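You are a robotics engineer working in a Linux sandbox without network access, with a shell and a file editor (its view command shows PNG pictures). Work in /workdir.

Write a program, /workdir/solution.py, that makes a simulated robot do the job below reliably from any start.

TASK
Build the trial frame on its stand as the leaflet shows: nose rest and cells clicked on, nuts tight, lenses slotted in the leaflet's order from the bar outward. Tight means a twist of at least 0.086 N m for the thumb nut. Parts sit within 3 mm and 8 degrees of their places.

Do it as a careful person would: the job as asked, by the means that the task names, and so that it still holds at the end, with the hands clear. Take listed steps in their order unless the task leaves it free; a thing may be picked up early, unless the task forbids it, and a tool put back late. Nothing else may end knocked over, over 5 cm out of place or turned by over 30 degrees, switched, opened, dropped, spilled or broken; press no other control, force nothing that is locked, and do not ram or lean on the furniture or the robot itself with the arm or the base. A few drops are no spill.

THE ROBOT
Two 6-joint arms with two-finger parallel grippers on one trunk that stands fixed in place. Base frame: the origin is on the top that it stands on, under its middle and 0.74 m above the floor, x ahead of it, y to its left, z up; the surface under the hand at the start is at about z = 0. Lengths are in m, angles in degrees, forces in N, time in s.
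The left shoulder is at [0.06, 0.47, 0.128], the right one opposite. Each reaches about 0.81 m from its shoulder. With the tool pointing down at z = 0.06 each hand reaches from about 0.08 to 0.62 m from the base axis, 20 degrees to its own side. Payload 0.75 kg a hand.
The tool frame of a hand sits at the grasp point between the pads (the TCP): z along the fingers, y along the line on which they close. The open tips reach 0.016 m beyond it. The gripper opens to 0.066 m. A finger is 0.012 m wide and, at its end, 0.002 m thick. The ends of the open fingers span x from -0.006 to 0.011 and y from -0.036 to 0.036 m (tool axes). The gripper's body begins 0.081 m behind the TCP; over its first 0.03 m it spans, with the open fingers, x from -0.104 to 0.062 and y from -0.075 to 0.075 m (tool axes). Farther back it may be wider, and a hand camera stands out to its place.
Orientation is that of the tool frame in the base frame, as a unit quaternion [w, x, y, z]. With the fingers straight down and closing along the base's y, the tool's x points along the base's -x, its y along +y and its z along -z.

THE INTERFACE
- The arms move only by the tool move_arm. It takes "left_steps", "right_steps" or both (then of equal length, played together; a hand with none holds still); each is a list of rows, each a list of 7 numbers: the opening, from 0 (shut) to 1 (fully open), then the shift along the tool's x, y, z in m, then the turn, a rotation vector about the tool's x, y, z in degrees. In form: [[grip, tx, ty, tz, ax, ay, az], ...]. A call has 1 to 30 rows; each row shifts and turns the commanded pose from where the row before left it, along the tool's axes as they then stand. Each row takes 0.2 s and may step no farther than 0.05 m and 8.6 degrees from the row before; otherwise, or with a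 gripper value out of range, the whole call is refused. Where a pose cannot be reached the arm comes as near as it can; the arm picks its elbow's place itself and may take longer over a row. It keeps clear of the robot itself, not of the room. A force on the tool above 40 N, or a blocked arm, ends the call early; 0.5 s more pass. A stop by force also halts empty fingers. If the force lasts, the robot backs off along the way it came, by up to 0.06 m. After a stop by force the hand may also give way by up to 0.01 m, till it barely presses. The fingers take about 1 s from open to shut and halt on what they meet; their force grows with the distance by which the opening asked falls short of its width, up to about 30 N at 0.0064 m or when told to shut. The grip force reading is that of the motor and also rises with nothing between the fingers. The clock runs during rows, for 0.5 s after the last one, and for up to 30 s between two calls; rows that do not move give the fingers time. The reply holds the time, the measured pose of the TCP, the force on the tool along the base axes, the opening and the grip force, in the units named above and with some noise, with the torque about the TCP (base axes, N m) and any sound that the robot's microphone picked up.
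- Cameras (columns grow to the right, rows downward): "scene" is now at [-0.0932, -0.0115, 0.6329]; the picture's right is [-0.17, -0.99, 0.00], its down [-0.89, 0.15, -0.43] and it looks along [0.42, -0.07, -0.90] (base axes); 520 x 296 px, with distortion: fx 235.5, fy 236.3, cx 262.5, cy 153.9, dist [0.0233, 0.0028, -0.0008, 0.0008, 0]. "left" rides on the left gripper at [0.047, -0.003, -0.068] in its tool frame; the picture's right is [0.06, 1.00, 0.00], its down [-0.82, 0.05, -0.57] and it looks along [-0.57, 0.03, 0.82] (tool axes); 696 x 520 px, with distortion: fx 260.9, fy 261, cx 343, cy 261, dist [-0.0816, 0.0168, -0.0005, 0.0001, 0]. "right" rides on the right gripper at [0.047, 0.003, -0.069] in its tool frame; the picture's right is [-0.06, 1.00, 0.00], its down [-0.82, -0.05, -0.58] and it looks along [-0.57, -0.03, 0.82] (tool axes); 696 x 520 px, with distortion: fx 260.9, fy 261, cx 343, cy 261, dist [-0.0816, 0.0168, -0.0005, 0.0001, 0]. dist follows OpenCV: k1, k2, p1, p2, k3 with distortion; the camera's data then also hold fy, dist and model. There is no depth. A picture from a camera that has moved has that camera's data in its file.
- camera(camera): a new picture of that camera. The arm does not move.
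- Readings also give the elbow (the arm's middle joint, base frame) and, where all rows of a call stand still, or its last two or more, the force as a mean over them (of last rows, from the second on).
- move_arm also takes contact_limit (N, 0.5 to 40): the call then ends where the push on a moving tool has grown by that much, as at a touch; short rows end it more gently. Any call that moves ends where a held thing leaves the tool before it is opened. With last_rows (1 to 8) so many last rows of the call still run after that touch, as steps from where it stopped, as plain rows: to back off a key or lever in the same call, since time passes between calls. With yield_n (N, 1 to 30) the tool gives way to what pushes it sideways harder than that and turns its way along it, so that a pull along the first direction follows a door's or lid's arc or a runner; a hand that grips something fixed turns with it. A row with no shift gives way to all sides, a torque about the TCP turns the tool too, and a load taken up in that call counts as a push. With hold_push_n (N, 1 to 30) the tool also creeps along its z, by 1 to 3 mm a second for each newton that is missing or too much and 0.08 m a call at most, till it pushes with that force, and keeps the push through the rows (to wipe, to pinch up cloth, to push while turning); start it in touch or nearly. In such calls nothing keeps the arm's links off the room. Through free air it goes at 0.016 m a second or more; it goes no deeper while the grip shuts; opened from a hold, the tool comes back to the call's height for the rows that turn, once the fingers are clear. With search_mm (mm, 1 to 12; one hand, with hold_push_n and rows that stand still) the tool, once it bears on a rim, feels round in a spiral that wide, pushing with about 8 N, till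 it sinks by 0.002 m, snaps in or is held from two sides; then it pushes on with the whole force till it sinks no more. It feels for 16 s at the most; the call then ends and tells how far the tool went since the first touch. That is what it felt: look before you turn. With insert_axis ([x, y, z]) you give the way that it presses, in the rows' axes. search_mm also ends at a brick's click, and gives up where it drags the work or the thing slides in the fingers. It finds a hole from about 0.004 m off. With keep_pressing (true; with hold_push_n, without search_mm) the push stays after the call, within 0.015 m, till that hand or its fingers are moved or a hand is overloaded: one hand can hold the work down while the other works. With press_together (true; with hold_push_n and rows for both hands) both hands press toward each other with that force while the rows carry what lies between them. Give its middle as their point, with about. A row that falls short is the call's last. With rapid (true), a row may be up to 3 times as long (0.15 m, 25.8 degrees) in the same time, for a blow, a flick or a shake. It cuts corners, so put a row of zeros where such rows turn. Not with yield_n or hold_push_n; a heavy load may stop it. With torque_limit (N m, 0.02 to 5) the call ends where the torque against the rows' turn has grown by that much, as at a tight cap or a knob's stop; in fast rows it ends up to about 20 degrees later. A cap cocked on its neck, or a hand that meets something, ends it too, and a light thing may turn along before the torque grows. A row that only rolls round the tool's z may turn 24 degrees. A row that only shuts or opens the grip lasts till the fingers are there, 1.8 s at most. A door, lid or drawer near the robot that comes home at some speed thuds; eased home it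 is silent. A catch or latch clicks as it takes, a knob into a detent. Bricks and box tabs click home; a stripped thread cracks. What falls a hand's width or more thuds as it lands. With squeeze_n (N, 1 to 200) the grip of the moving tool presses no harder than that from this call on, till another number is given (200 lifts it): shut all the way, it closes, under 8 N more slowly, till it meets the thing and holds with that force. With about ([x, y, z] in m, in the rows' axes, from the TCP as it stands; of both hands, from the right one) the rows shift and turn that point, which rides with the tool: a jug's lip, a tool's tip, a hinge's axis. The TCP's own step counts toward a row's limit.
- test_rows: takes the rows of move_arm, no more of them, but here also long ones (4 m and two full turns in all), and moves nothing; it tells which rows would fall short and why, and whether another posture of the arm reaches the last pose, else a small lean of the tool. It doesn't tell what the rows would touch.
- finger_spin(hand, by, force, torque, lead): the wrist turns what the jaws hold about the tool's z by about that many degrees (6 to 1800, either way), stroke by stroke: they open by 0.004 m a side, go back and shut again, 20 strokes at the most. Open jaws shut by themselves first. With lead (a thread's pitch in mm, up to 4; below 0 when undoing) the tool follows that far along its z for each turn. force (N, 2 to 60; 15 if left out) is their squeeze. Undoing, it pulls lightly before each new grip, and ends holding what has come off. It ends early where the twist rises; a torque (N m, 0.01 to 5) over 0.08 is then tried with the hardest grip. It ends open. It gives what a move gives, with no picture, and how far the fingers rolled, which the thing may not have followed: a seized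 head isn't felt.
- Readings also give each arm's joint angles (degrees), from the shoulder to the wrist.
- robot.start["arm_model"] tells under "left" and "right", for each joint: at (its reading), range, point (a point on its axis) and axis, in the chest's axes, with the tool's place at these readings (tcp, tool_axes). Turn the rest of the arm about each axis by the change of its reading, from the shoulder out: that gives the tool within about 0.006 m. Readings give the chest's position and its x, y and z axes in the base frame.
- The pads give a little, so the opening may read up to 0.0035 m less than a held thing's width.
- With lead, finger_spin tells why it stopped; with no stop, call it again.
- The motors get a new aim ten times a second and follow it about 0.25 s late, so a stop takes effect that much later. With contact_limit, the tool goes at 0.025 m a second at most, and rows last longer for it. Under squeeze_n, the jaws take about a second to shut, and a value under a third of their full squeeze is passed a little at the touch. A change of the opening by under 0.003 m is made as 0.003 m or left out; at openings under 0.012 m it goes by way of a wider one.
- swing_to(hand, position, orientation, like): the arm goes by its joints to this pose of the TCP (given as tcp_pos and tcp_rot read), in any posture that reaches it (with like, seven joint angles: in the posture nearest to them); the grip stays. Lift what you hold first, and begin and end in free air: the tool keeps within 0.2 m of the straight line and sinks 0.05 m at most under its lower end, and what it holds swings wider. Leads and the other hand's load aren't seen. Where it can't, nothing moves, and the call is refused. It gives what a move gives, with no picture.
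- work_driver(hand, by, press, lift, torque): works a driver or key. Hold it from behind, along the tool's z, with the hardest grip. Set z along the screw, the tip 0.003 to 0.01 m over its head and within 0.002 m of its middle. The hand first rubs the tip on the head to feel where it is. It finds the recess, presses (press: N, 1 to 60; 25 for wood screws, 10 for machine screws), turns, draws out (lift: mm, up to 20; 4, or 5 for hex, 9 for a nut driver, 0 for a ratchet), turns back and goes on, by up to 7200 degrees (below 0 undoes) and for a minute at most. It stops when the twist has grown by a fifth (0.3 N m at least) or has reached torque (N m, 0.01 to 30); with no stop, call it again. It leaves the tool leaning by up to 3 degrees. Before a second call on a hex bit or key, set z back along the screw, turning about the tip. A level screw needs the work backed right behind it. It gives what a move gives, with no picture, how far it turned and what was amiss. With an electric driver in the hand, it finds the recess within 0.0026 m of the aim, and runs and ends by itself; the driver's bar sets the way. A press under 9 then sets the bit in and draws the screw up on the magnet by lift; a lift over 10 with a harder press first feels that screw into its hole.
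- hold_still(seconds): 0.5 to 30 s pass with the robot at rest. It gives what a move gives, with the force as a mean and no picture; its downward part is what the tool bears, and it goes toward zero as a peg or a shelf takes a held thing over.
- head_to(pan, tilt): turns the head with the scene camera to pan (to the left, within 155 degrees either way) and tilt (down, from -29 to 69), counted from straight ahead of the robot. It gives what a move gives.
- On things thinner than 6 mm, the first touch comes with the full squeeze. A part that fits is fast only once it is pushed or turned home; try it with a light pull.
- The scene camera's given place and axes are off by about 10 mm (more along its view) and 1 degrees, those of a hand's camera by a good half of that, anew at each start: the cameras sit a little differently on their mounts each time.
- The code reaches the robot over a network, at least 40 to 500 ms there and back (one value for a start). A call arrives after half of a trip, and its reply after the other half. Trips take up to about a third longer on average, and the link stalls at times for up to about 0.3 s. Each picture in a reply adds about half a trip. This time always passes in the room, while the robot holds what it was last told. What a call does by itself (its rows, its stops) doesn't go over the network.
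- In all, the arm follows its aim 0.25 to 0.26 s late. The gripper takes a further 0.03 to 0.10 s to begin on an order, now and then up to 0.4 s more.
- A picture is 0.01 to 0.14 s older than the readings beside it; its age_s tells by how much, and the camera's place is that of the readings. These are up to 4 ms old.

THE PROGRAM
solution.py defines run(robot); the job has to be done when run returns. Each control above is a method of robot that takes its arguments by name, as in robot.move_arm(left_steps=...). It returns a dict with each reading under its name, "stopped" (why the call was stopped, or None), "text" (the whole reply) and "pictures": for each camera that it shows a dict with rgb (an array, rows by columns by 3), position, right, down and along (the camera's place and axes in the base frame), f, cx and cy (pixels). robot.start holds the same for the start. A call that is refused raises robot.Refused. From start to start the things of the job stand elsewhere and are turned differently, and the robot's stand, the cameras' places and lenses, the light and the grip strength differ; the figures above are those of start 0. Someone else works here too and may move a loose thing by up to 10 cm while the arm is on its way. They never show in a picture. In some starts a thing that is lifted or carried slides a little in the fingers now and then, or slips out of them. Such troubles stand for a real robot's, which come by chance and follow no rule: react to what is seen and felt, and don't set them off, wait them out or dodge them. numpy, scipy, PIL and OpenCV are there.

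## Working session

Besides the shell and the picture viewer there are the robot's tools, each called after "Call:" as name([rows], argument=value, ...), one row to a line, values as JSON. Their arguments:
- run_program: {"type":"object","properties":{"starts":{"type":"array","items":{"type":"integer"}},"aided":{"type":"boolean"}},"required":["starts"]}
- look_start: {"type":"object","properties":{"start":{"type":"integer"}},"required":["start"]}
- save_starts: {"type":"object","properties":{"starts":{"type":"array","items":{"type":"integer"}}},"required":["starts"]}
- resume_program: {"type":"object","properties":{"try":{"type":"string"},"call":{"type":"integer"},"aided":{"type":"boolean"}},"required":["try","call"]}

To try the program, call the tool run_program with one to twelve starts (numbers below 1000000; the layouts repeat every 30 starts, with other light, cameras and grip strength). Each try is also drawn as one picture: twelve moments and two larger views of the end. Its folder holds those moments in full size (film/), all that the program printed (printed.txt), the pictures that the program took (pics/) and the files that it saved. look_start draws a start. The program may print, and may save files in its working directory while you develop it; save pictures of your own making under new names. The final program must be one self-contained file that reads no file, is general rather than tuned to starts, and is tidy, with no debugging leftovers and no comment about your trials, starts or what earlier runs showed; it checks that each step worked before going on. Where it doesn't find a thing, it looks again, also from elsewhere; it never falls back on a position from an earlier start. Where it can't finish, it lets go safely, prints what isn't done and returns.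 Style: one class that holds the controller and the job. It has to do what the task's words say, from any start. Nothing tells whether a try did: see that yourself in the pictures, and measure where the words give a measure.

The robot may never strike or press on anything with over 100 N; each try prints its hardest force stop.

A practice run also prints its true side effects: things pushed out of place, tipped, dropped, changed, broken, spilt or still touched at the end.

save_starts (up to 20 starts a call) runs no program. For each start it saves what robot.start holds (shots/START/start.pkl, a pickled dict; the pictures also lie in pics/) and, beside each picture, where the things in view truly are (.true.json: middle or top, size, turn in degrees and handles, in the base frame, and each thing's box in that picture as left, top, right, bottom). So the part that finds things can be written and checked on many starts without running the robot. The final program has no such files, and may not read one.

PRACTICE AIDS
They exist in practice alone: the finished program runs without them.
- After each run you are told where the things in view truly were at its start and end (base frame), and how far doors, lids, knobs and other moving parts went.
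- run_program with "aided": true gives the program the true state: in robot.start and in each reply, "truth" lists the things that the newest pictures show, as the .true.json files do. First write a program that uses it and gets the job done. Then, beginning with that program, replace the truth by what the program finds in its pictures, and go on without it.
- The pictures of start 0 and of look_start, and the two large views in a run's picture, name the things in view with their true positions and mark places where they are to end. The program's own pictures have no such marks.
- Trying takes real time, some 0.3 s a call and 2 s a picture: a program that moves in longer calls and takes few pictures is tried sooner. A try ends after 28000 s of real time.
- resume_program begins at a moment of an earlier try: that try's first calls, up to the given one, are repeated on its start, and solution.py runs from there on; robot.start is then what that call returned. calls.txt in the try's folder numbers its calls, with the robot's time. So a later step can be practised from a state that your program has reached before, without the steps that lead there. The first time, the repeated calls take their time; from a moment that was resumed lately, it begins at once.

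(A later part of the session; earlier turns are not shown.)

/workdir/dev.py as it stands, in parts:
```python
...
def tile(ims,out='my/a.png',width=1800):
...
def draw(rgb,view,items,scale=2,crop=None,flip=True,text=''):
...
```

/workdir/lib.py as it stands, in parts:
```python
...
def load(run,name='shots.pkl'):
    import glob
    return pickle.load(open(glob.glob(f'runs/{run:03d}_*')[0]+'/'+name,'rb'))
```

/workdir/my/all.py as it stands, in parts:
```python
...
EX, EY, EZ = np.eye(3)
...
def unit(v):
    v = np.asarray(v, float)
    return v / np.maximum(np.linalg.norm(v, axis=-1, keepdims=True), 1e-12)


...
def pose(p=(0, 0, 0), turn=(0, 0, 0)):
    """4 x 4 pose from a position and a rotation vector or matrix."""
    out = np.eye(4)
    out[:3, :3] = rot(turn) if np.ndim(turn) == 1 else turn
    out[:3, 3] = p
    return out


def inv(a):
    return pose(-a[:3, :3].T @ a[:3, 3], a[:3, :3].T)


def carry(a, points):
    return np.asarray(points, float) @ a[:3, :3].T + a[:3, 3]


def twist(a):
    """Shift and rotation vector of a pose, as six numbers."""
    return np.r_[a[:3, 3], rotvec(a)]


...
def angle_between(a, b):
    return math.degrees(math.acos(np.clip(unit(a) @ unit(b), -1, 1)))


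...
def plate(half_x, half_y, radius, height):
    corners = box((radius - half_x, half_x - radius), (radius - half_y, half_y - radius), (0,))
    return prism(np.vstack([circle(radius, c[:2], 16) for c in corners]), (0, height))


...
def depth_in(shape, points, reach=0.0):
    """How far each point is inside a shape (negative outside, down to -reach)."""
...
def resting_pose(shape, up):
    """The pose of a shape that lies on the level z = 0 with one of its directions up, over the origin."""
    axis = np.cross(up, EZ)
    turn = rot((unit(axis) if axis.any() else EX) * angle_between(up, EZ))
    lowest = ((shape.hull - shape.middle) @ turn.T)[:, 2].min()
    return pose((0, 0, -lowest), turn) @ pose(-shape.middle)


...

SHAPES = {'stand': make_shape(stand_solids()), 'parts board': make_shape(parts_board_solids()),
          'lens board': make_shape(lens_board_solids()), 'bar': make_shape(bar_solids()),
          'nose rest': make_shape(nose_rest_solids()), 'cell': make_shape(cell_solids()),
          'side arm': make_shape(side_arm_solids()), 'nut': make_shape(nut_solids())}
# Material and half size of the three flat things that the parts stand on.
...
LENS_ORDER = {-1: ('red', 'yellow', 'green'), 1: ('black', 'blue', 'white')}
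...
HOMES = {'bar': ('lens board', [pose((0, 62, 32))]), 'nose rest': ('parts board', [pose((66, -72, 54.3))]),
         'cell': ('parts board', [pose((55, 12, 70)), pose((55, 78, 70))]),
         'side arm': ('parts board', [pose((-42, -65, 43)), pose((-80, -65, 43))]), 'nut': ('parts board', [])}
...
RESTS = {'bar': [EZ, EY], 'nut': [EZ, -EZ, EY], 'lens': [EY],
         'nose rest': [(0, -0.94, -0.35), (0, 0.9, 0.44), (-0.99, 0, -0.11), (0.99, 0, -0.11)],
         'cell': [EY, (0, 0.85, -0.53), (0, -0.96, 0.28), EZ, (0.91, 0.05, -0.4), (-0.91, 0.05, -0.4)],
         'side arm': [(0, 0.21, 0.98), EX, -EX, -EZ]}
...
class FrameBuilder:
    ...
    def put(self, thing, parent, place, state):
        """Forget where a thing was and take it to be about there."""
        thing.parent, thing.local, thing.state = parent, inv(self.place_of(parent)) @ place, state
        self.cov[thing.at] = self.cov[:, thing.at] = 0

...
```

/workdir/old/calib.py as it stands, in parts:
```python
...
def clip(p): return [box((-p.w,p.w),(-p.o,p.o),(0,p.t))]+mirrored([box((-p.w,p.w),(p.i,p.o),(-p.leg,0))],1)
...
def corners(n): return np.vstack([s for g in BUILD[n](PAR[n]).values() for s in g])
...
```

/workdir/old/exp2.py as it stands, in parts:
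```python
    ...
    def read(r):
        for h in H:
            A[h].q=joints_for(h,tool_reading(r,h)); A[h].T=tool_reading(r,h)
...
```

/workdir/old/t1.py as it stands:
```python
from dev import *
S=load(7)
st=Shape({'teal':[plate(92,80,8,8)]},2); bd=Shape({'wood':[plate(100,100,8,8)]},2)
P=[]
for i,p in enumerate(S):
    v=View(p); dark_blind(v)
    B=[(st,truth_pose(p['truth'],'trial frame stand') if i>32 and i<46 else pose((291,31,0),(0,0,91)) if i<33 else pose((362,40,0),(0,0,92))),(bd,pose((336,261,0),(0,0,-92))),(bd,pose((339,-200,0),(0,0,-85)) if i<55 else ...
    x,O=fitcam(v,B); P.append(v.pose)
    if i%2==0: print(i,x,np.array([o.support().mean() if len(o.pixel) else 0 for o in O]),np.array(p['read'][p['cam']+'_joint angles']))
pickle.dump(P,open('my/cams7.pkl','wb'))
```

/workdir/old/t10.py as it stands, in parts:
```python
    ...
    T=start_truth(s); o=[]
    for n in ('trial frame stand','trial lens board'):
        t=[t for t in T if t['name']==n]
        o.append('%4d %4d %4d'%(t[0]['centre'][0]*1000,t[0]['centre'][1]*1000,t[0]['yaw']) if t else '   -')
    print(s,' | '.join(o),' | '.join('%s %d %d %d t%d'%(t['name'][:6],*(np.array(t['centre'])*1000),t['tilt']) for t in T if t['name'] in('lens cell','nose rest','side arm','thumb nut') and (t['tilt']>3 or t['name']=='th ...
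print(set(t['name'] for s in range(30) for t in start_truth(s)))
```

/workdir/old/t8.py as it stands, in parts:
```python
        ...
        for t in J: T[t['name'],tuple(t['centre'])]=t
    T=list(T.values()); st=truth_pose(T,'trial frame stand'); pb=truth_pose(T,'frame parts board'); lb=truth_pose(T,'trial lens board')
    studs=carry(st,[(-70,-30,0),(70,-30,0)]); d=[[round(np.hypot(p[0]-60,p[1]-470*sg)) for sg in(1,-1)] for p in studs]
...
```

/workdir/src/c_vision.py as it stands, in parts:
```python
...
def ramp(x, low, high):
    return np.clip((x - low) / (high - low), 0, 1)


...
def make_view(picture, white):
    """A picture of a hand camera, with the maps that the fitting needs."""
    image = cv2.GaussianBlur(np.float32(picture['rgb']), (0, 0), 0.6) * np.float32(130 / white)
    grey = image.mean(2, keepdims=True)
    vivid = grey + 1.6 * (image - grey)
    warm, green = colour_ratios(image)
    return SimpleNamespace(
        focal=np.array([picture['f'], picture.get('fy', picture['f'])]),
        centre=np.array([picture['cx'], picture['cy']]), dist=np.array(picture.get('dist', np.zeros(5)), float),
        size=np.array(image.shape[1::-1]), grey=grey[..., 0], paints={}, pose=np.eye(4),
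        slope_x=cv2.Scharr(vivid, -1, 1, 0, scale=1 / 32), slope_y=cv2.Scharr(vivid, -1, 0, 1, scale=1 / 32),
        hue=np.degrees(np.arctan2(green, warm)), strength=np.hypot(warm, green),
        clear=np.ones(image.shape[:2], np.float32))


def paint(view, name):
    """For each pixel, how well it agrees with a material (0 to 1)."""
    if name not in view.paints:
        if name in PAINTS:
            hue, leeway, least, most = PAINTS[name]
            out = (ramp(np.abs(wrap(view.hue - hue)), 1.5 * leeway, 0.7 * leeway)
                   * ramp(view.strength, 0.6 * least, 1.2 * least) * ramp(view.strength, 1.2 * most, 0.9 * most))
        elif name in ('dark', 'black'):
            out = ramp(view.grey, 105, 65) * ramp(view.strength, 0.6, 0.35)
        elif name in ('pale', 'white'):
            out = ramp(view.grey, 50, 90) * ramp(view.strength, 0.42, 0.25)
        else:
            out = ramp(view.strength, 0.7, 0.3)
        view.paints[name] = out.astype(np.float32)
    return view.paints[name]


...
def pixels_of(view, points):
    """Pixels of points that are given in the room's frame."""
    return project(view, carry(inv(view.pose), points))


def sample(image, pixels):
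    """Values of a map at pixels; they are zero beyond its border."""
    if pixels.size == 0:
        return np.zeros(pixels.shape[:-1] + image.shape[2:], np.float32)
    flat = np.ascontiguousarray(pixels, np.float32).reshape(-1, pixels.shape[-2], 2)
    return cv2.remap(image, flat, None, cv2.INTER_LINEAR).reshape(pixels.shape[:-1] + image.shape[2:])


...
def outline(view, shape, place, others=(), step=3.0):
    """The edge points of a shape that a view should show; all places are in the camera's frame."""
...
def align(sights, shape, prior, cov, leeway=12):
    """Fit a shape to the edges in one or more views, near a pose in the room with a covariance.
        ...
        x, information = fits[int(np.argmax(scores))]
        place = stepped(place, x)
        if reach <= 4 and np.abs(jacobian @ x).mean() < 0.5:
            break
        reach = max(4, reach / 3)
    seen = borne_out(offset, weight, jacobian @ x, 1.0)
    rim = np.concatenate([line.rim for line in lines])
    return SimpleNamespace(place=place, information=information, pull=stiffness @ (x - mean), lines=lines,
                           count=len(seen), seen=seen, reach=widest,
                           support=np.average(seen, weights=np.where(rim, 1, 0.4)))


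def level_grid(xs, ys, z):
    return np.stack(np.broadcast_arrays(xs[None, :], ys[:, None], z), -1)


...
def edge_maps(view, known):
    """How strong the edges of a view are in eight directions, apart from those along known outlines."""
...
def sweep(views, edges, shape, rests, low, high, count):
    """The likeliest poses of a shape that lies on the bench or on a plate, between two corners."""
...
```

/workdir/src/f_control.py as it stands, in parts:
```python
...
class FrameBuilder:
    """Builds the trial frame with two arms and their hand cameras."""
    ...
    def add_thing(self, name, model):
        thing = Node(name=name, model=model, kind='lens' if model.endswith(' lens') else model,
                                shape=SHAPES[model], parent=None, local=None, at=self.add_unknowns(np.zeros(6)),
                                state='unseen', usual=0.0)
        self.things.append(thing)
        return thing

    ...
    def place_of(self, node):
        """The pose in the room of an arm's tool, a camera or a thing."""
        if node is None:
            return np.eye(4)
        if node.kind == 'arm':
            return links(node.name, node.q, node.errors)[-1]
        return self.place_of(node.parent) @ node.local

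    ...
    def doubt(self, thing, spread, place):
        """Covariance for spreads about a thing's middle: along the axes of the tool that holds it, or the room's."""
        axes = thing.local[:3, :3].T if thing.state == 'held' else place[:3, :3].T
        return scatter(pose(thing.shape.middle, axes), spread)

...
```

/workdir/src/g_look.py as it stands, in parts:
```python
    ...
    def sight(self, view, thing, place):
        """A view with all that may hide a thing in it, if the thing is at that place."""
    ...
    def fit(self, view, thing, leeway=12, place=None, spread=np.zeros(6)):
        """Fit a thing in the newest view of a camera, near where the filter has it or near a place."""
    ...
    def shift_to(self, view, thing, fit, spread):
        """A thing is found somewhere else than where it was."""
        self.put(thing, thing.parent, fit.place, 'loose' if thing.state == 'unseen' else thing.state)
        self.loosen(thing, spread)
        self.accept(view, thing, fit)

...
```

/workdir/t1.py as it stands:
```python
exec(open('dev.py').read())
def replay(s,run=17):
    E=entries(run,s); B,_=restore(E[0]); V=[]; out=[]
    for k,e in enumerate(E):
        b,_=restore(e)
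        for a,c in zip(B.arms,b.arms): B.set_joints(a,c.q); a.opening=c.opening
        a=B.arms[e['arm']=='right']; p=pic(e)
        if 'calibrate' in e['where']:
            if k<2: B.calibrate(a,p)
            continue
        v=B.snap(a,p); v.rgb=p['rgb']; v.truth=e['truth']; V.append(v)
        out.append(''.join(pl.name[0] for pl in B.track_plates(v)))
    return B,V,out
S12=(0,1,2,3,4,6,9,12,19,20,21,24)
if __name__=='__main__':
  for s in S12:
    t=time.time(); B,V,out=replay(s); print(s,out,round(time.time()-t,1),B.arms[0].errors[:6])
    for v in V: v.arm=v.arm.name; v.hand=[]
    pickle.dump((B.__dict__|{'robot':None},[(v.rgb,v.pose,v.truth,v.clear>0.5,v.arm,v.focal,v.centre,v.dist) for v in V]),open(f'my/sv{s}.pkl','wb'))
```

```bash
cd /workdir && python - <<'E'
s=open('/workdir/src/g_look.py').read()
s=s.replace("self.put(thing, thing.parent, fit.place, 'loose'","self.put(thing, thing.parent, fit.prior, 'loose'")
open('/workdir/src/g_look.py','w').write(s)
s=open('/workdir/src/c_vision.py').read()
s=s.replace("count=len(seen), seen=seen, reach=widest,","count=len(seen), seen=seen, reach=widest, prior=prior,")
open('/workdir/src/c_vision.py','w').write(s)
E
python t1.py
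```

```text
0 ['ls', 'lsp', '', 'sp', 'ps', 'lsp', 'ls'] 7.7 [ 0.03 -0.28 -0.12  0.88 -0.62  1.46]
1 ['lp', 'sp', '', 'ps', 'ps', 'lps', 'ls'] 8.4 [ 0.03 -0.1   0.28 -0.57  3.19 -3.39]
2 ['slp', 'lsp', 'ls', 'psl', 'psl', 'lps', 'ls'] 9.2 [-0.84  0.13 -0.24  3.76 -0.79 -3.3 ]
3 ['slp', 'lsp', '', 'sp', 'psl', 'slp', 'ls'] 8.3 [ 0.06  0.   -0.4  -2.29  1.8  -2.47]
4 ['lps', 'slp', '', 'ps', 'ps', 'lps', 'ls'] 6.6 [-0.49 -0.26  0.35  2.06  0.31 -0.95]
6 ['ls', 'spl', '', 'ps', 'ps', 'lps', 'ls'] 7.9 [-0.73  0.16 -0.61  2.39  0.95 -2.54]
9 ['lsp', 'ps', '', 'ps', 'ps', 'lps', 'ls'] 8.9 [ 0.36 -0.29  0.4  -1.31  0.24  0.04]
12 ['slp', 'spl', '', 'sp', 'psl', 'slp', 'lsp'] 11.5 [ 0.16  0.22 -0.49 -0.65 -3.13 -1.67]
19 ['slp', 'lsp', '', 'sp', 'ps', 'slp', 'ls'] 8.4 [ 0.09 -0.31  0.43 -2.29  2.05 -0.33]
20 ['slp', 'slp', '', 'sp', 'psl', 'slp', 'ls'] 9.0 [-0.52 -0.17 -0.01  2.69 -0.38 -2.36]
21 ['slp', 'slp', 'l', 'psl', 'psl', 'slp', 'ls'] 7.3 [-0.34 -0.25 -0.19  0.77  0.26 -0.18]
24 ['slp', 'slp', '', 'sp', 'psl', 'slp', 'ls'] 8.0 [ 0.33 -0.11  0.24 -2.83 -1.69  1.63]
```

```bash
cd /workdir && cat >> src/g_look.py <<'E'

    def fit_in(self, views, thing, place, spread):
        """Fit a thing in several views, whose poses are taken as they are."""
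        return align([self.sight(view, thing, place) for view in views], thing.shape, place,
                     self.doubt(thing, spread, place))

    def overlap(self, thing, place):
        """How deep a thing at a place would be inside the other things."""
        points = carry(place, thing.shape.cloud[::3])
        return max(depth_in(t.shape, carry(inv(self.place_of(t)), points)).max()
                   for t in self.things if t is not thing and t.state != 'unseen')

    def homes_of(self, thing):
        board, places = HOMES[thing.kind]
        board = next(plate for plate in self.plates if plate.name == board)
        return [self.place_of(board) @ place for place in places]

    def rests_of(self, thing):
        return [resting_pose(thing.shape, unit(up)) for up in RESTS[thing.kind]]

    def best_fit(self, views, thing, places, spread):
        fits = [self.fit_in(views, thing, place, spread) for place in places if self.overlap(thing, place) < 4]
        fits = [fit for fit in fits if fit.count > 30 and self.overlap(thing, fit.place) < 2]
        return max(fits, key=merit, default=None)

    def sweep_for(self, views, thing, low, high):
        """The best fit of a thing that lies loose between two corners."""
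        edges = [edge_maps(view, [outline(view, t.shape, inv(view.pose) @ self.place_of(t), step=1.5)
                                  for t in self.things if t is not thing and t.state != 'unseen']) for view in views]
        return self.best_fit(views, thing, sweep(views, edges, thing.shape, self.rests_of(thing), low, high, 24),
                             (3, 3, 2, 7, 7, 8))
E
cat >> src/c_vision.py <<'E'


def merit(fit):
    """A fit's support, marked down where it rests on few edges."""
    return fit.support * fit.count / (fit.count + 25)
E
cat > t2.py <<'E'
exec(open('dev.py').read())
S12=(0,1,2,3,4,6,9,12,19,20,21,24)
TN={'bar':'bridge bar','cell':'lens cell','nut':'thumb nut','nose rest':'nose rest','side arm':'side arm','red lens':'minus sphere lens','black lens':'plus sphere lens','yellow lens':'minus cylinder lens','blue lens':'plus cylinder lens','green lens':'filter lens','white lens':'prism lens','stand':'trial frame stand','lens board':'trial lens board','parts board':'frame parts board'}
def survey(s):
    d,Vs=pickle.load(open(f'my/sv{s}.pkl','rb')); B=FrameBuilder.__new__(FrameBuilder); B.__dict__=d; V=[]; T={}
    for rgb,P,truth,clear,arm,f,c,dist in Vs:
        a=B.arms[arm=='right']; v=make_view(dict(rgb=rgb,f=f[0],fy=f[1],cx=c[0],cy=c[1],dist=dist),a.white); v.pose=P; v.clear=np.float32(clear); v.rgb=rgb; v.hand=[]; v.arm=a; V.append(v)
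        for t in truth: T[t['name'],tuple(t['centre'])]=t
    T=list(T.values()); A=[];Bb=[]
    for p in B.plates:
        for t in T:
            if t['name']==TN[p.name]: A.append(np.array(t['centre'][:2])*1000); Bb.append(p.local[:2,3])
    M=cv2.estimateAffinePartial2D(np.array(A),np.array(Bb),ransacReprojThreshold=50)[0]
    for t in T: t['at']=np.r_[M@np.r_[np.array(t['centre'][:2])*1000,1],t['centre'][2]*1000]
    return B,V,T
if __name__=='__main__':
  ims=[]
  for s in [int(a) for a in sys.argv[1:]] or S12:
    B,V,T=survey(s); t0=time.time(); out=[]
    parts=[B.add_thing(m,m) for m in ['bar']+[c+' lens' for v in LENS_ORDER.values() for c in v]+['side arm']*2+['cell']*2+['nose rest']+['nut']*2]
    def rec(th,f,how):
        B.put(th,None,f.place,'loose'); c=carry(f.place,th.shape.middle); t=min((t for t in T if t['name']==TN[th.name]),key=lambda t:np.linalg.norm(t['at']-c))
        d=np.linalg.norm(t['at']-c); tl=angle_between(f.place[:3,2],EZ)
        out.append(f"{th.name[:4]}{how}{merit(f)*100:.0f}"+(f"!d{d:.0f}" if d>5 else '')+(f"!t{tl:.0f}/{t['tilt']}" if abs(tl-t['tilt'])>12 else ''))
    for th in parts:
        vs=V[6:] if HOMES[th.kind][0]=='lens board' else V[3:6]
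        f=B.best_fit(vs,th,B.homes_of(th),(1.5,1.5,1,3,3,3))
        if f and merit(f)>0.4: rec(th,f,'h')
        elif f: out.append(f'({th.name[:4]}{merit(f)*100:.0f})')
    c=B.parts_board.local[:2,3]
    for th in parts:
        if th.state=='unseen':
            f=B.sweep_for(V[3:6],th,c-(190,190),c+(210,150))
            if f: rec(th,f,'s')
            else: out.append(th.name+' NONE')
    print(s,' '.join(out),round(time.time()-t0),flush=True)
    ims.append(draw(V[4].rgb,V[4],[(th.shape,th.local) for th in parts if th.local is not None],1.5,text=str(s))[330:,200:900])
  tile(ims,width=2150)
E
python t2.py
```

```text
0 barh56 red h46 yellh47 greeh41 blach47 blueh45 whith40 sideh72 sideh71 cellh51 cellh52 (nose5) noses46 nuts57 nuts7!t94/0 5
1 barh60 red h44 yellh48 greeh55 blach48 blueh49 whith50 sideh58 sideh60 cellh57 cellh55 noses53 nuts55 nuts38!t175/0 5
2 barh46 red h41 yellh42 greeh42 blach48 blueh42 whith40 sideh63 sideh62 cellh50 cellh53 noses54 nuts56 nuts55 3
3 barh51 red h44 yellh44 (gree40) blach51 blueh45 (whit38) sideh68 sideh67 (nose5) grees7!d465!t92/4 whits36!d505!t89/4 cells61 cells60 noses46 nuts60 nuts61 9
4 (red 37) (yell39) (gree36) blach45 (blue39) whith40 sideh60 sideh58 (nose4) bars28!d459!t77/0 red s5!d608!t76/4 yells7!d554!t90/4 grees8!d331!t90/4 blues2!d295!t91/4 cells72 cells64 noses56 nuts58 nuts56 11
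6 (red 36) yellh42 (gree38) blach47 (blue39) (whit38) (side33) (side33) cellh47 cellh46 (nose4) bars24!d481!t32/0 red s8!d619!t102/4 grees14!d424!t105/4 blues1!d503!t88/4 whits36!d578!t86/4 sides52!d27!t169/0 sides27!d205!t22/0 noses50!d5 nuts50 nuts49 11
9 barh53 red h43 yellh41 (gree35) blach40 blueh42 whith41 sideh52 sideh52 (nose5) grees6!d475!t95/4 cells40!d15 cells25!d93!t85/119 noses57 nuts41 nuts21!t83/0 8
12 barh50 (red 40) yellh46 (gree36) (blac36) blueh44 (whit39) sideh66 sideh64 cellh57 cellh57 red s11!d618!t78/4 grees8!d505!t90/4 blacs27!d541!t97/4 whits36!d507!t103/4 noses57 nuts39!t4/90 nuts30 8
19 barh61 red h49 yellh40 greeh41 blach46 blueh49 whith41 sideh70 sideh67 cellh51 cellh52 (nose2) noses59 nuts62 nuts49!t174/0 4
20 barh49 red h43 yellh45 (gree38) blach46 blueh48 whith50 sideh56 sideh56 (nose4) grees5!d519!t95/4 cells53 cells48 noses56 nuts59!t14/0 nuts59!t15/0 8
21 barh58 red h45 yellh42 (gree37) blach53 blueh44 whith44 sideh75 sideh68 cellh60 cellh60 (nose3) grees14!d399!t88/4 noses64 nuts24 nuts22 4
24 barh43 red h42 yellh41 (gree36) blach43 blueh45 whith44 sideh50 sideh51 cellh46 cellh47 noseh45 grees5!d427!t94/4 nuts58 nuts57 3
```

View /workdir/my/a.png

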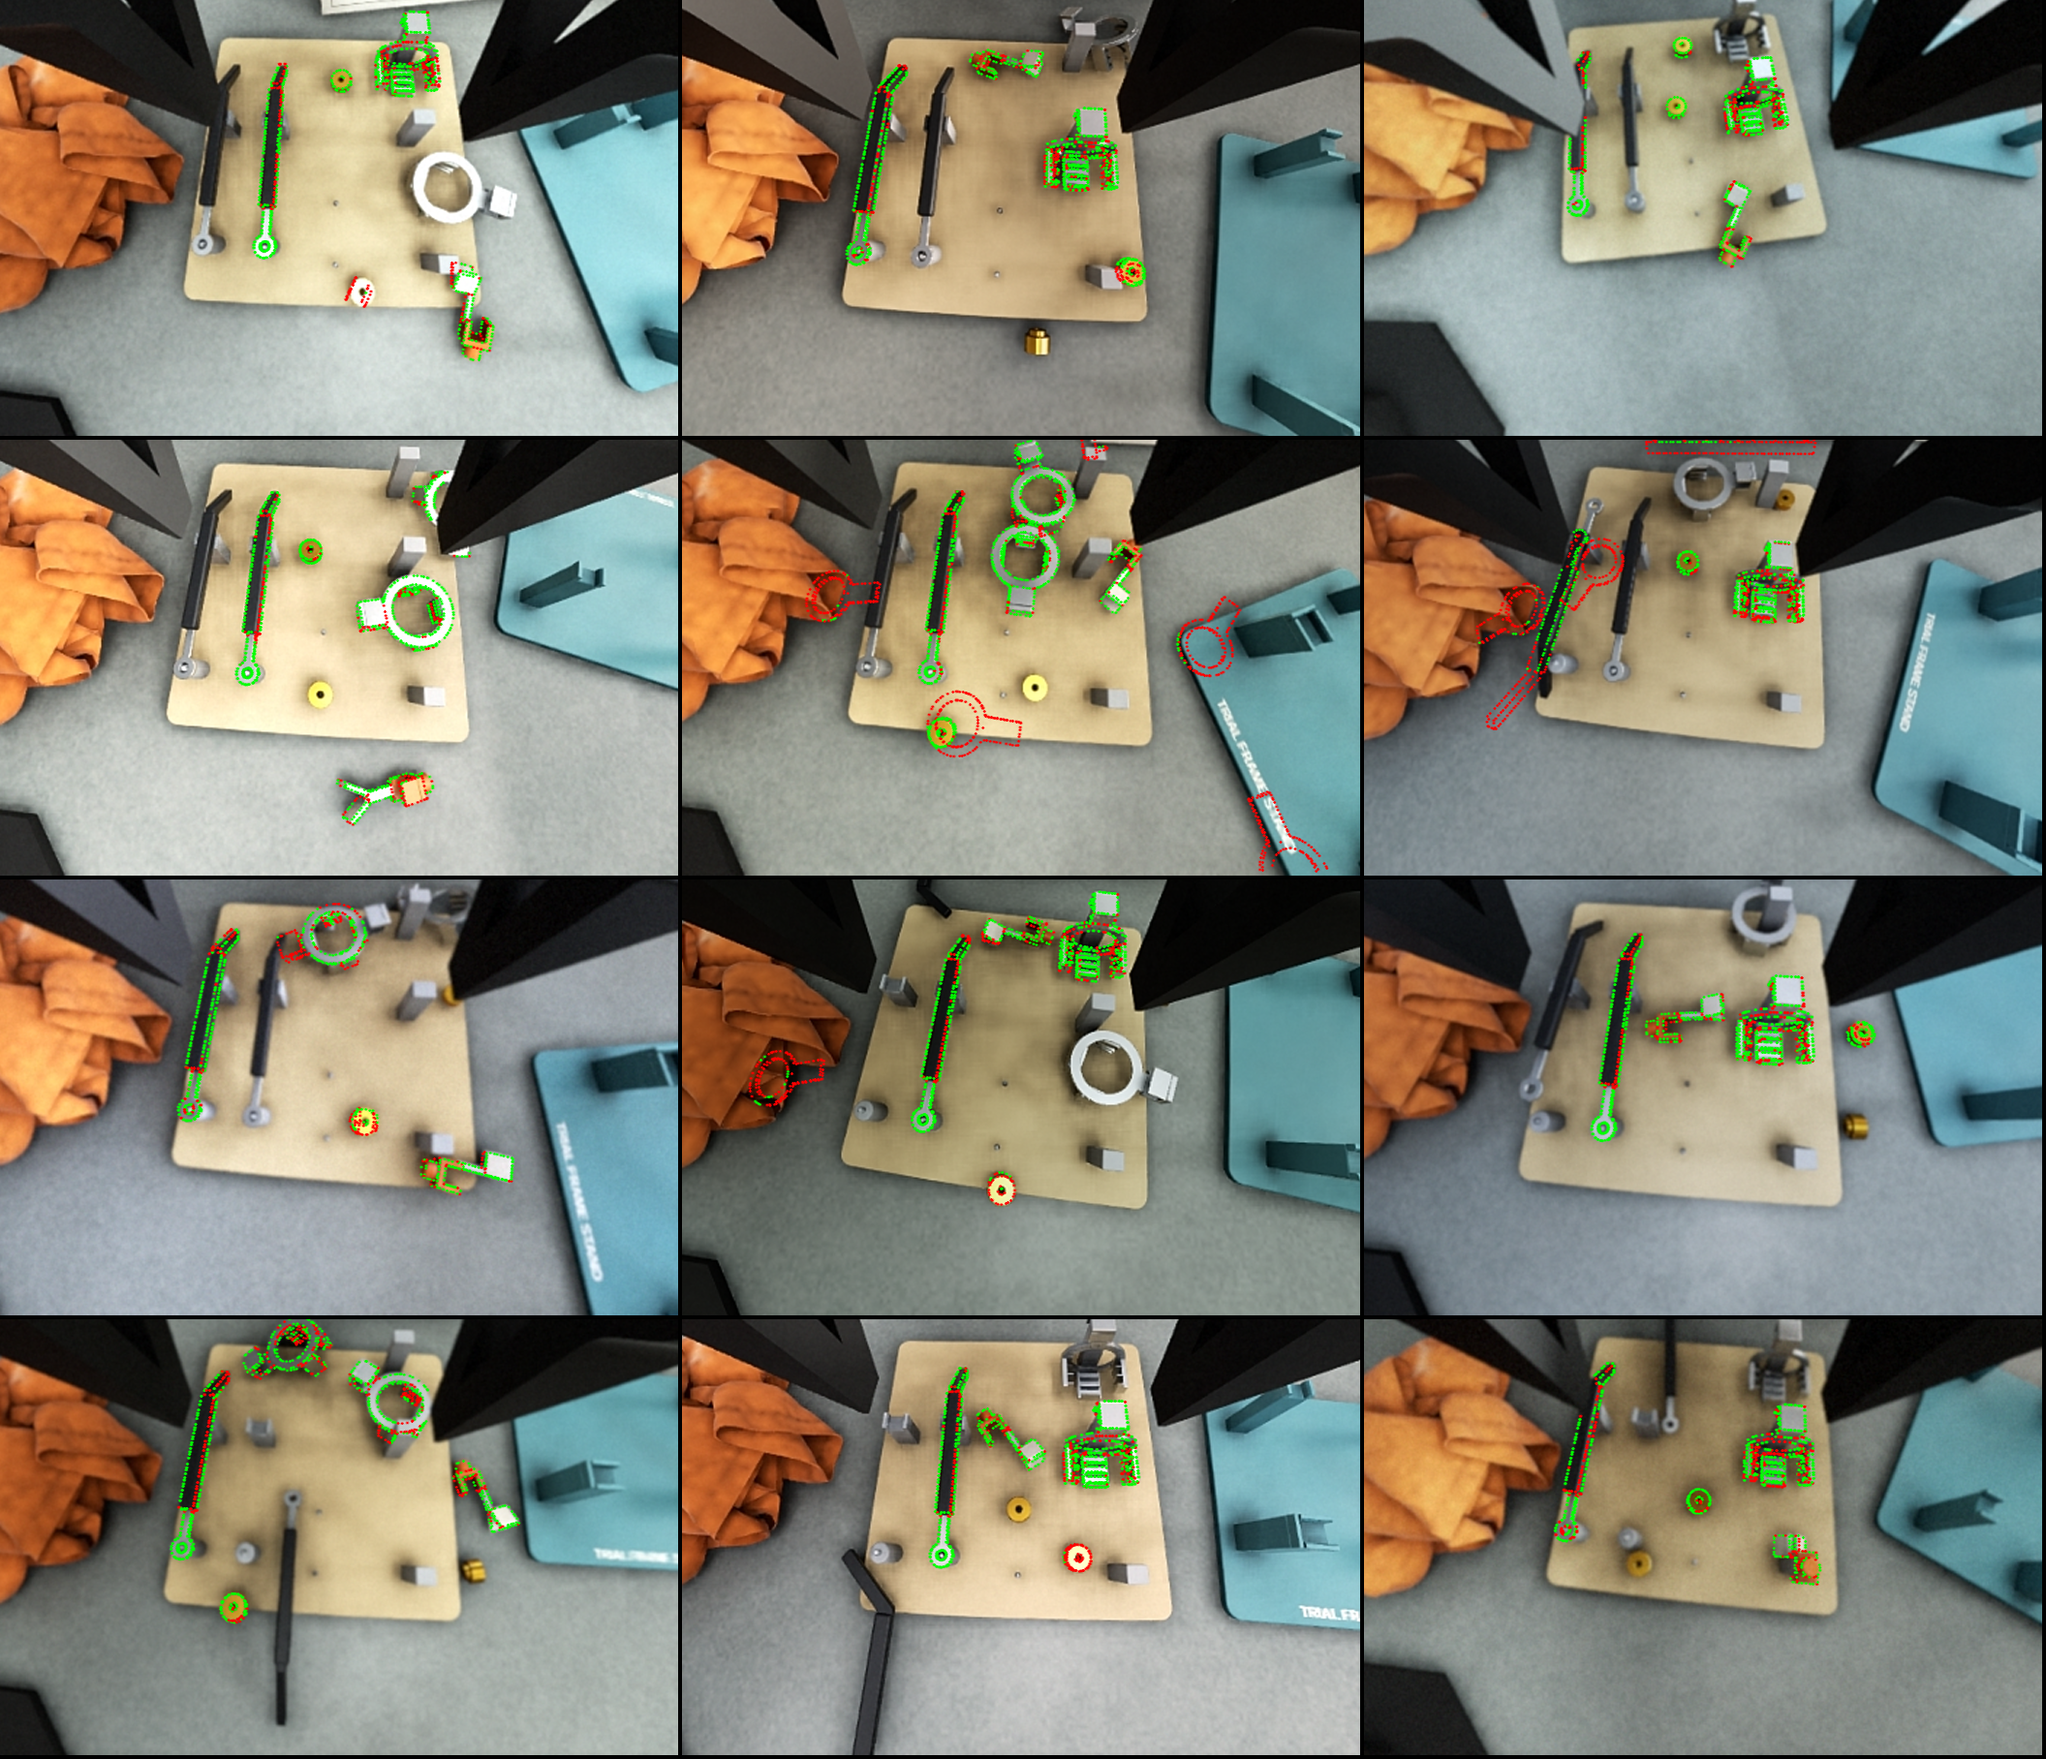

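```bash
cd /workdir && cat > t3.py <<'E'
exec(open('t2.py').read().split("if __name__")[0])
ims=[]
for s in(0,4,12,21):
    B,V,T=survey(s); items=[]
    for m in ['bar']+[c+' lens' for v in LENS_ORDER.values() for c in v]:
        th=B.add_thing(m,m); f=B.best_fit(V[6:],th,B.homes_of(th),(1.5,1.5,1,3,3,3)); B.put(th,None,f.place,'loose'); items.append((th.shape,f.place,B.sight(V[6],th,f.place)[1]))
        if s in(0,21): print(m,twist(inv(B.lens_board.local)@f.place),round(f.support,2),f.count)
    ims.append(draw(V[6].rgb,V[6],items,4,8))
tile(ims,width=2000)
E
python t3.py
```

```text
bar [ 0.11 62.2  31.82  0.25 -0.63 -0.55] 0.63 218
red lens [-1.09 -8.13 27.37  0.24 -3.56  0.12] 0.62 75
yellow lens [ 61.23 -67.79  26.85   0.41  -3.95   0.27] 0.6 93
green lens [ -1.1  -67.98  27.13   0.06  -4.01  -0.1 ] 0.53 85
black lens [-62.94 -68.49  27.34  -0.65  -4.59   0.35] 0.6 89
blue lens [-63.21  -8.15  27.42   0.08  -3.76  -0.19] 0.6 74
white lens [60.67 -8.59 27.02 -0.89 -3.    0.75] 0.54 75Traceback (most recent call last):
  File "/workdir/t3.py", line 6, in <module>
    th=B.add_thing(m,m); f=B.best_fit(V[6:],th,B.homes_of(th),(1.5,1.5,1,3,3,3)); B.put(th,None,f.place,'loose'); items.append((th.shape,f.place,B.sight(V[6],th,f.place)[1]))
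                                                                                                ^^^^^^^
AttributeError: 'NoneType' object has no attribute 'place'
```

View /workdir/my/a.png

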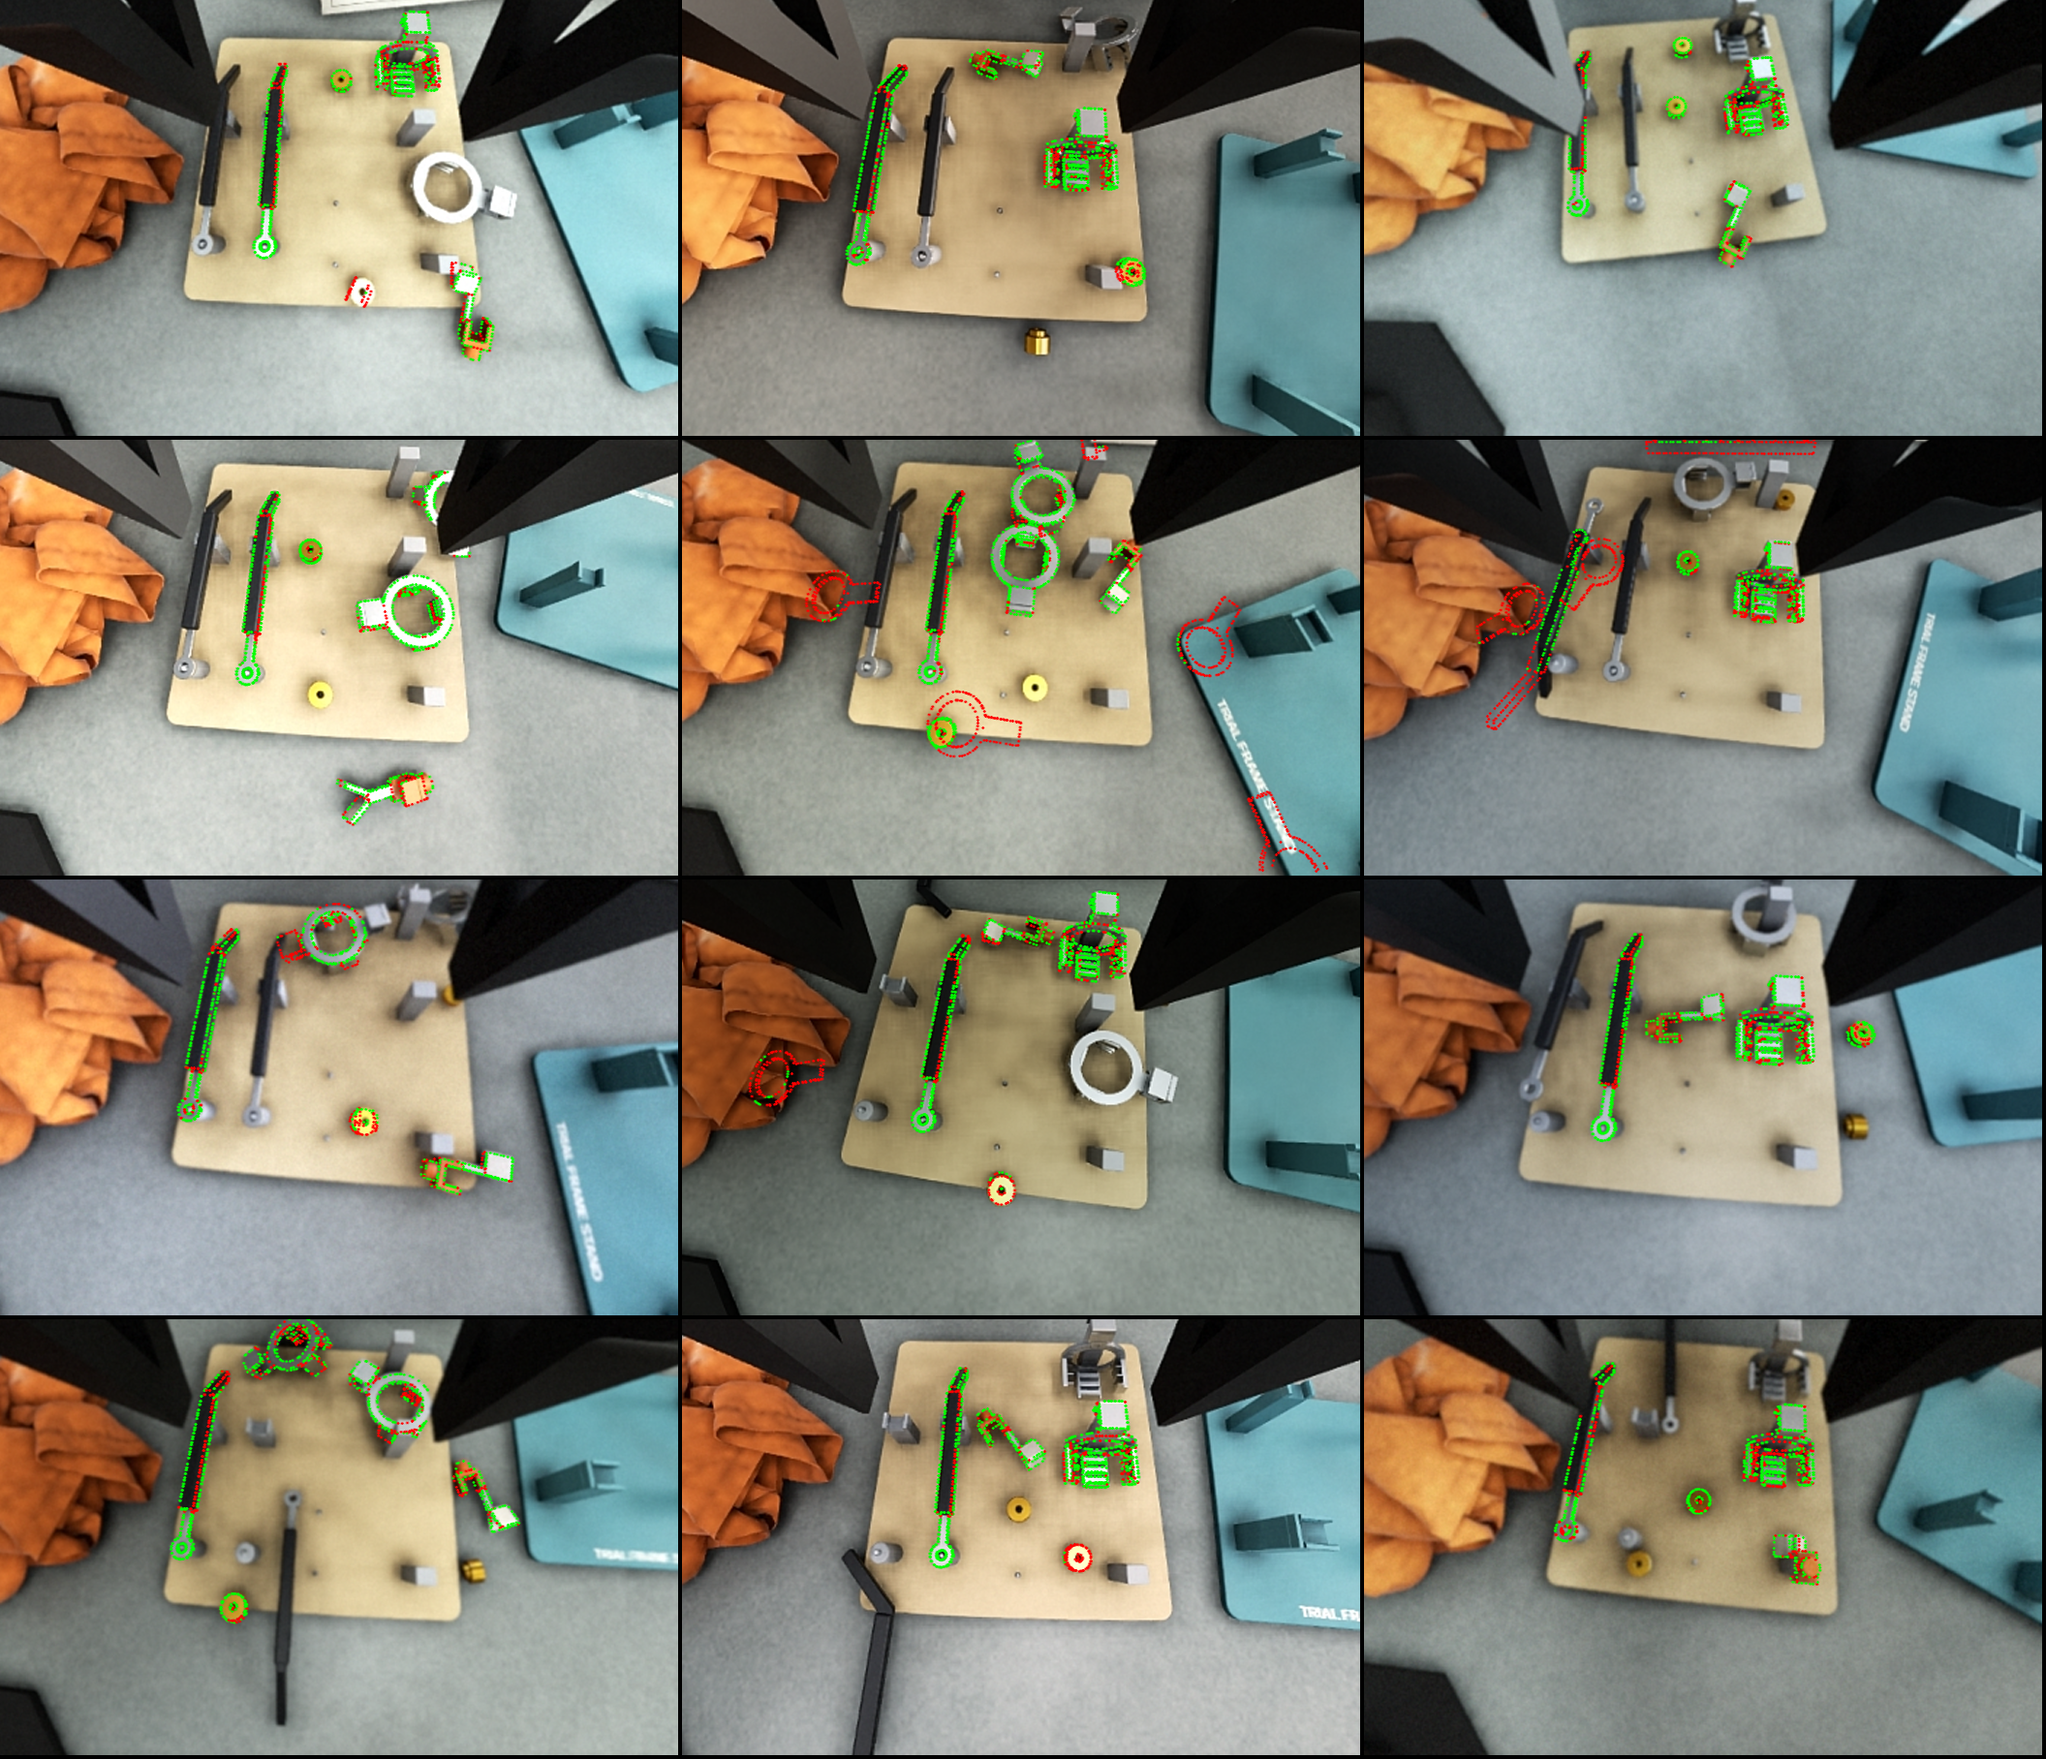

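```bash
cd /workdir && python - <<'E'
s=open('/workdir/src/g_look.py').read()
i=s.index("    def overlap"); j=s.index("    def sweep_for")
s=s[:i]+'''    def vacant(self, thing, place, leeway):
        """Whether a thing could be at a place without being inside another."""
        points, middle = carry(place, thing.shape.cloud[::3]), carry(place, thing.shape.middle)
        for other in self.things:
            if other is not thing and other.state != 'unseen':
                back = inv(self.place_of(other))
                twin = other.kind == thing.kind and np.linalg.norm(carry(back, middle) - other.shape.middle) < 6
                if twin or depth_in(other.shape, carry(back, points)).max() > leeway:
                    return False
        return True

    def homes_of(self, thing):
        board, places = HOMES[thing.kind]
        board = next(plate for plate in self.plates if plate.name == board)
        return [self.place_of(board) @ place for place in places]

    def rests_of(self, thing):
        """The ways in which a thing may lie: on a level top, or astray on its holder."""
        astray = [pose(home[:3, 3] * EZ - thing.shape.middle * (1, 1, 0)) for home in HOMES[thing.kind][1][:1]]
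        return [resting_pose(thing.shape, unit(up)) for up in RESTS[thing.kind]] + astray

    def best_fit(self, views, thing, places, spread):
        fits = [self.fit_in(views, thing, place, spread) for place in places if self.vacant(thing, place, 4.5)]
        return max((fit for fit in fits if fit.count > 30 and self.vacant(thing, fit.place, 3)), key=merit, default=None)

'''+s[j:]
open('/workdir/src/g_look.py','w').write(s)
s=open('/workdir/src/c_vision.py').read()
s=s.replace("(fit.count + 25)","(fit.count + 15)")
s=s.replace("        clear=np.ones(image.shape[:2], np.float32))","        glare=ramp(raw[..., 0], 238, 250) * ramp(raw[..., 1], 205, 230), clear=np.ones(raw.shape[:2], np.float32))")
s=s.replace("    image = cv2.GaussianBlur(np.float32(picture['rgb']), (0, 0), 0.6) * np.float32(130 / white)\n","    raw = cv2.GaussianBlur(np.float32(picture['rgb']), (0, 0), 0.6)\n    image = raw * np.float32(130 / white)\n")
s=s.replace("        view.paints[name] = out.astype(np.float32)","        view.paints[name] = np.float32(np.maximum(out, 0.8 * view.glare) if name in ('brass', 'steel') else out)")
open('/workdir/src/c_vision.py','w').write(s)
E
sed -i 's/(1.5,1.5,1,3,3,3))/(1.5,1.5,0.5,2,3,2))/' t2.py; python t2.py
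cat > t3.py <<'E'
exec(open('t2.py').read().split("if __name__")[0])
ims=[]
for z in(8,12,16):
  acc=[]
  for s in S12:
    B,V,T=survey(s); g=level_grid(np.arange(-30,30,0.25),np.arange(-100,0,0.25),z); P=carry(B.parts_board.local,g)
    acc+=[sample(np.float32(v.rgb),pixels_of(v,P)) for v in V[4:6]]
  ims.append(np.uint8(np.clip((np.median(acc,0)[:,:,::-1]-110)*2+110,0,255)))
tile(ims,'my/b.png')
E
python t3.py
```

```text
0 barh58 red h51 yellh50 greeh46 blach52 blueh50 whith43 sideh72 sideh64 cellh51 (cell13) (nose6) cells59 noses48 nuts62 nuts48 7
1 barh62 red h49 yellh52 greeh52 blach51 blueh52 whith53 sideh58 sideh44 cellh56 (cell12) (nose4) cells33!d62!t108/125 noses55 nuts64 nuts33 7
2 barh47 red h48 yellh44 greeh51 blach50 blueh51 whith44 sideh64 sideh58 cellh51 cellh51 (nose2) noses56 nuts63 nuts62 4
3 barh53 red h49 yellh46 greeh42 blach44 blueh50 whith40 sideh67 sideh67 (cell18) (cell18) (nose5) cells62 cells61 noses48 nuts65 nuts49 8
4 barh45 red h41 yellh42 (gree37) blach54!d63 blueh41 whith44 sideh62 sideh58 (cell12) (cell12) (nose3) grees17!d298 cells73 cells64 noses58 nuts67 nuts62 12
6 barh56 (red 39) yellh45 greeh40 blach51 (blue40) whith42 sideh62 (side33) cellh47 (cell8) (nose4) red s15!d635 blues4!d506 sides58 cells57 noses53!d5 nuts54 nuts48!t174/0 12
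9 barh55 red h50 (yell37) (gree38) blach45 blueh42 whith46 sideh53 sideh52 (cell10) (cell10) (nose6) yells15!d467 grees11!d286 cells43 cells41!d15 noses59 nuts54 nuts34!t87/0 11
12 barh51 red h45 yellh50 (gree40) (blac39) blueh45 whith43 sideh64 (side24) cellh58 (cell14) (nose5) grees13!d458 blacs57!d515 sides62 cells67 noses59 nuts44!t4/90 nuts35 10
19 barh63 red h54 yellh43 greeh43 blach50 blueh51 whith44 sideh71 sideh45!d15 cellh52 (cell11) (nose2) cells64 noses60 nuts68 nuts41!t173/90 6
20 barh50 red h48 yellh47 (gree34) blach50 blueh50 whith55 sideh57 (side6) (cell12) (cell12) (nose4) grees9!d509 sides73 cells54 cells48 noses58 nuts65!t14/0 nuts47!t8/90 11
21 barh60 red h52 yellh45 (gree39) blach56 blueh48 whith49 sideh76 cellh61 cellh59 (nose3) grees20!d413 sides73!d7 noses65 nuts59 nuts56 8
24 barh44 red h46 yellh44 (gree37) blach47 blueh47 whith46 sideh51 (side9) cellh47 cellh42 noseh47 grees16!d298 sides72 nuts63 nuts62 6
```

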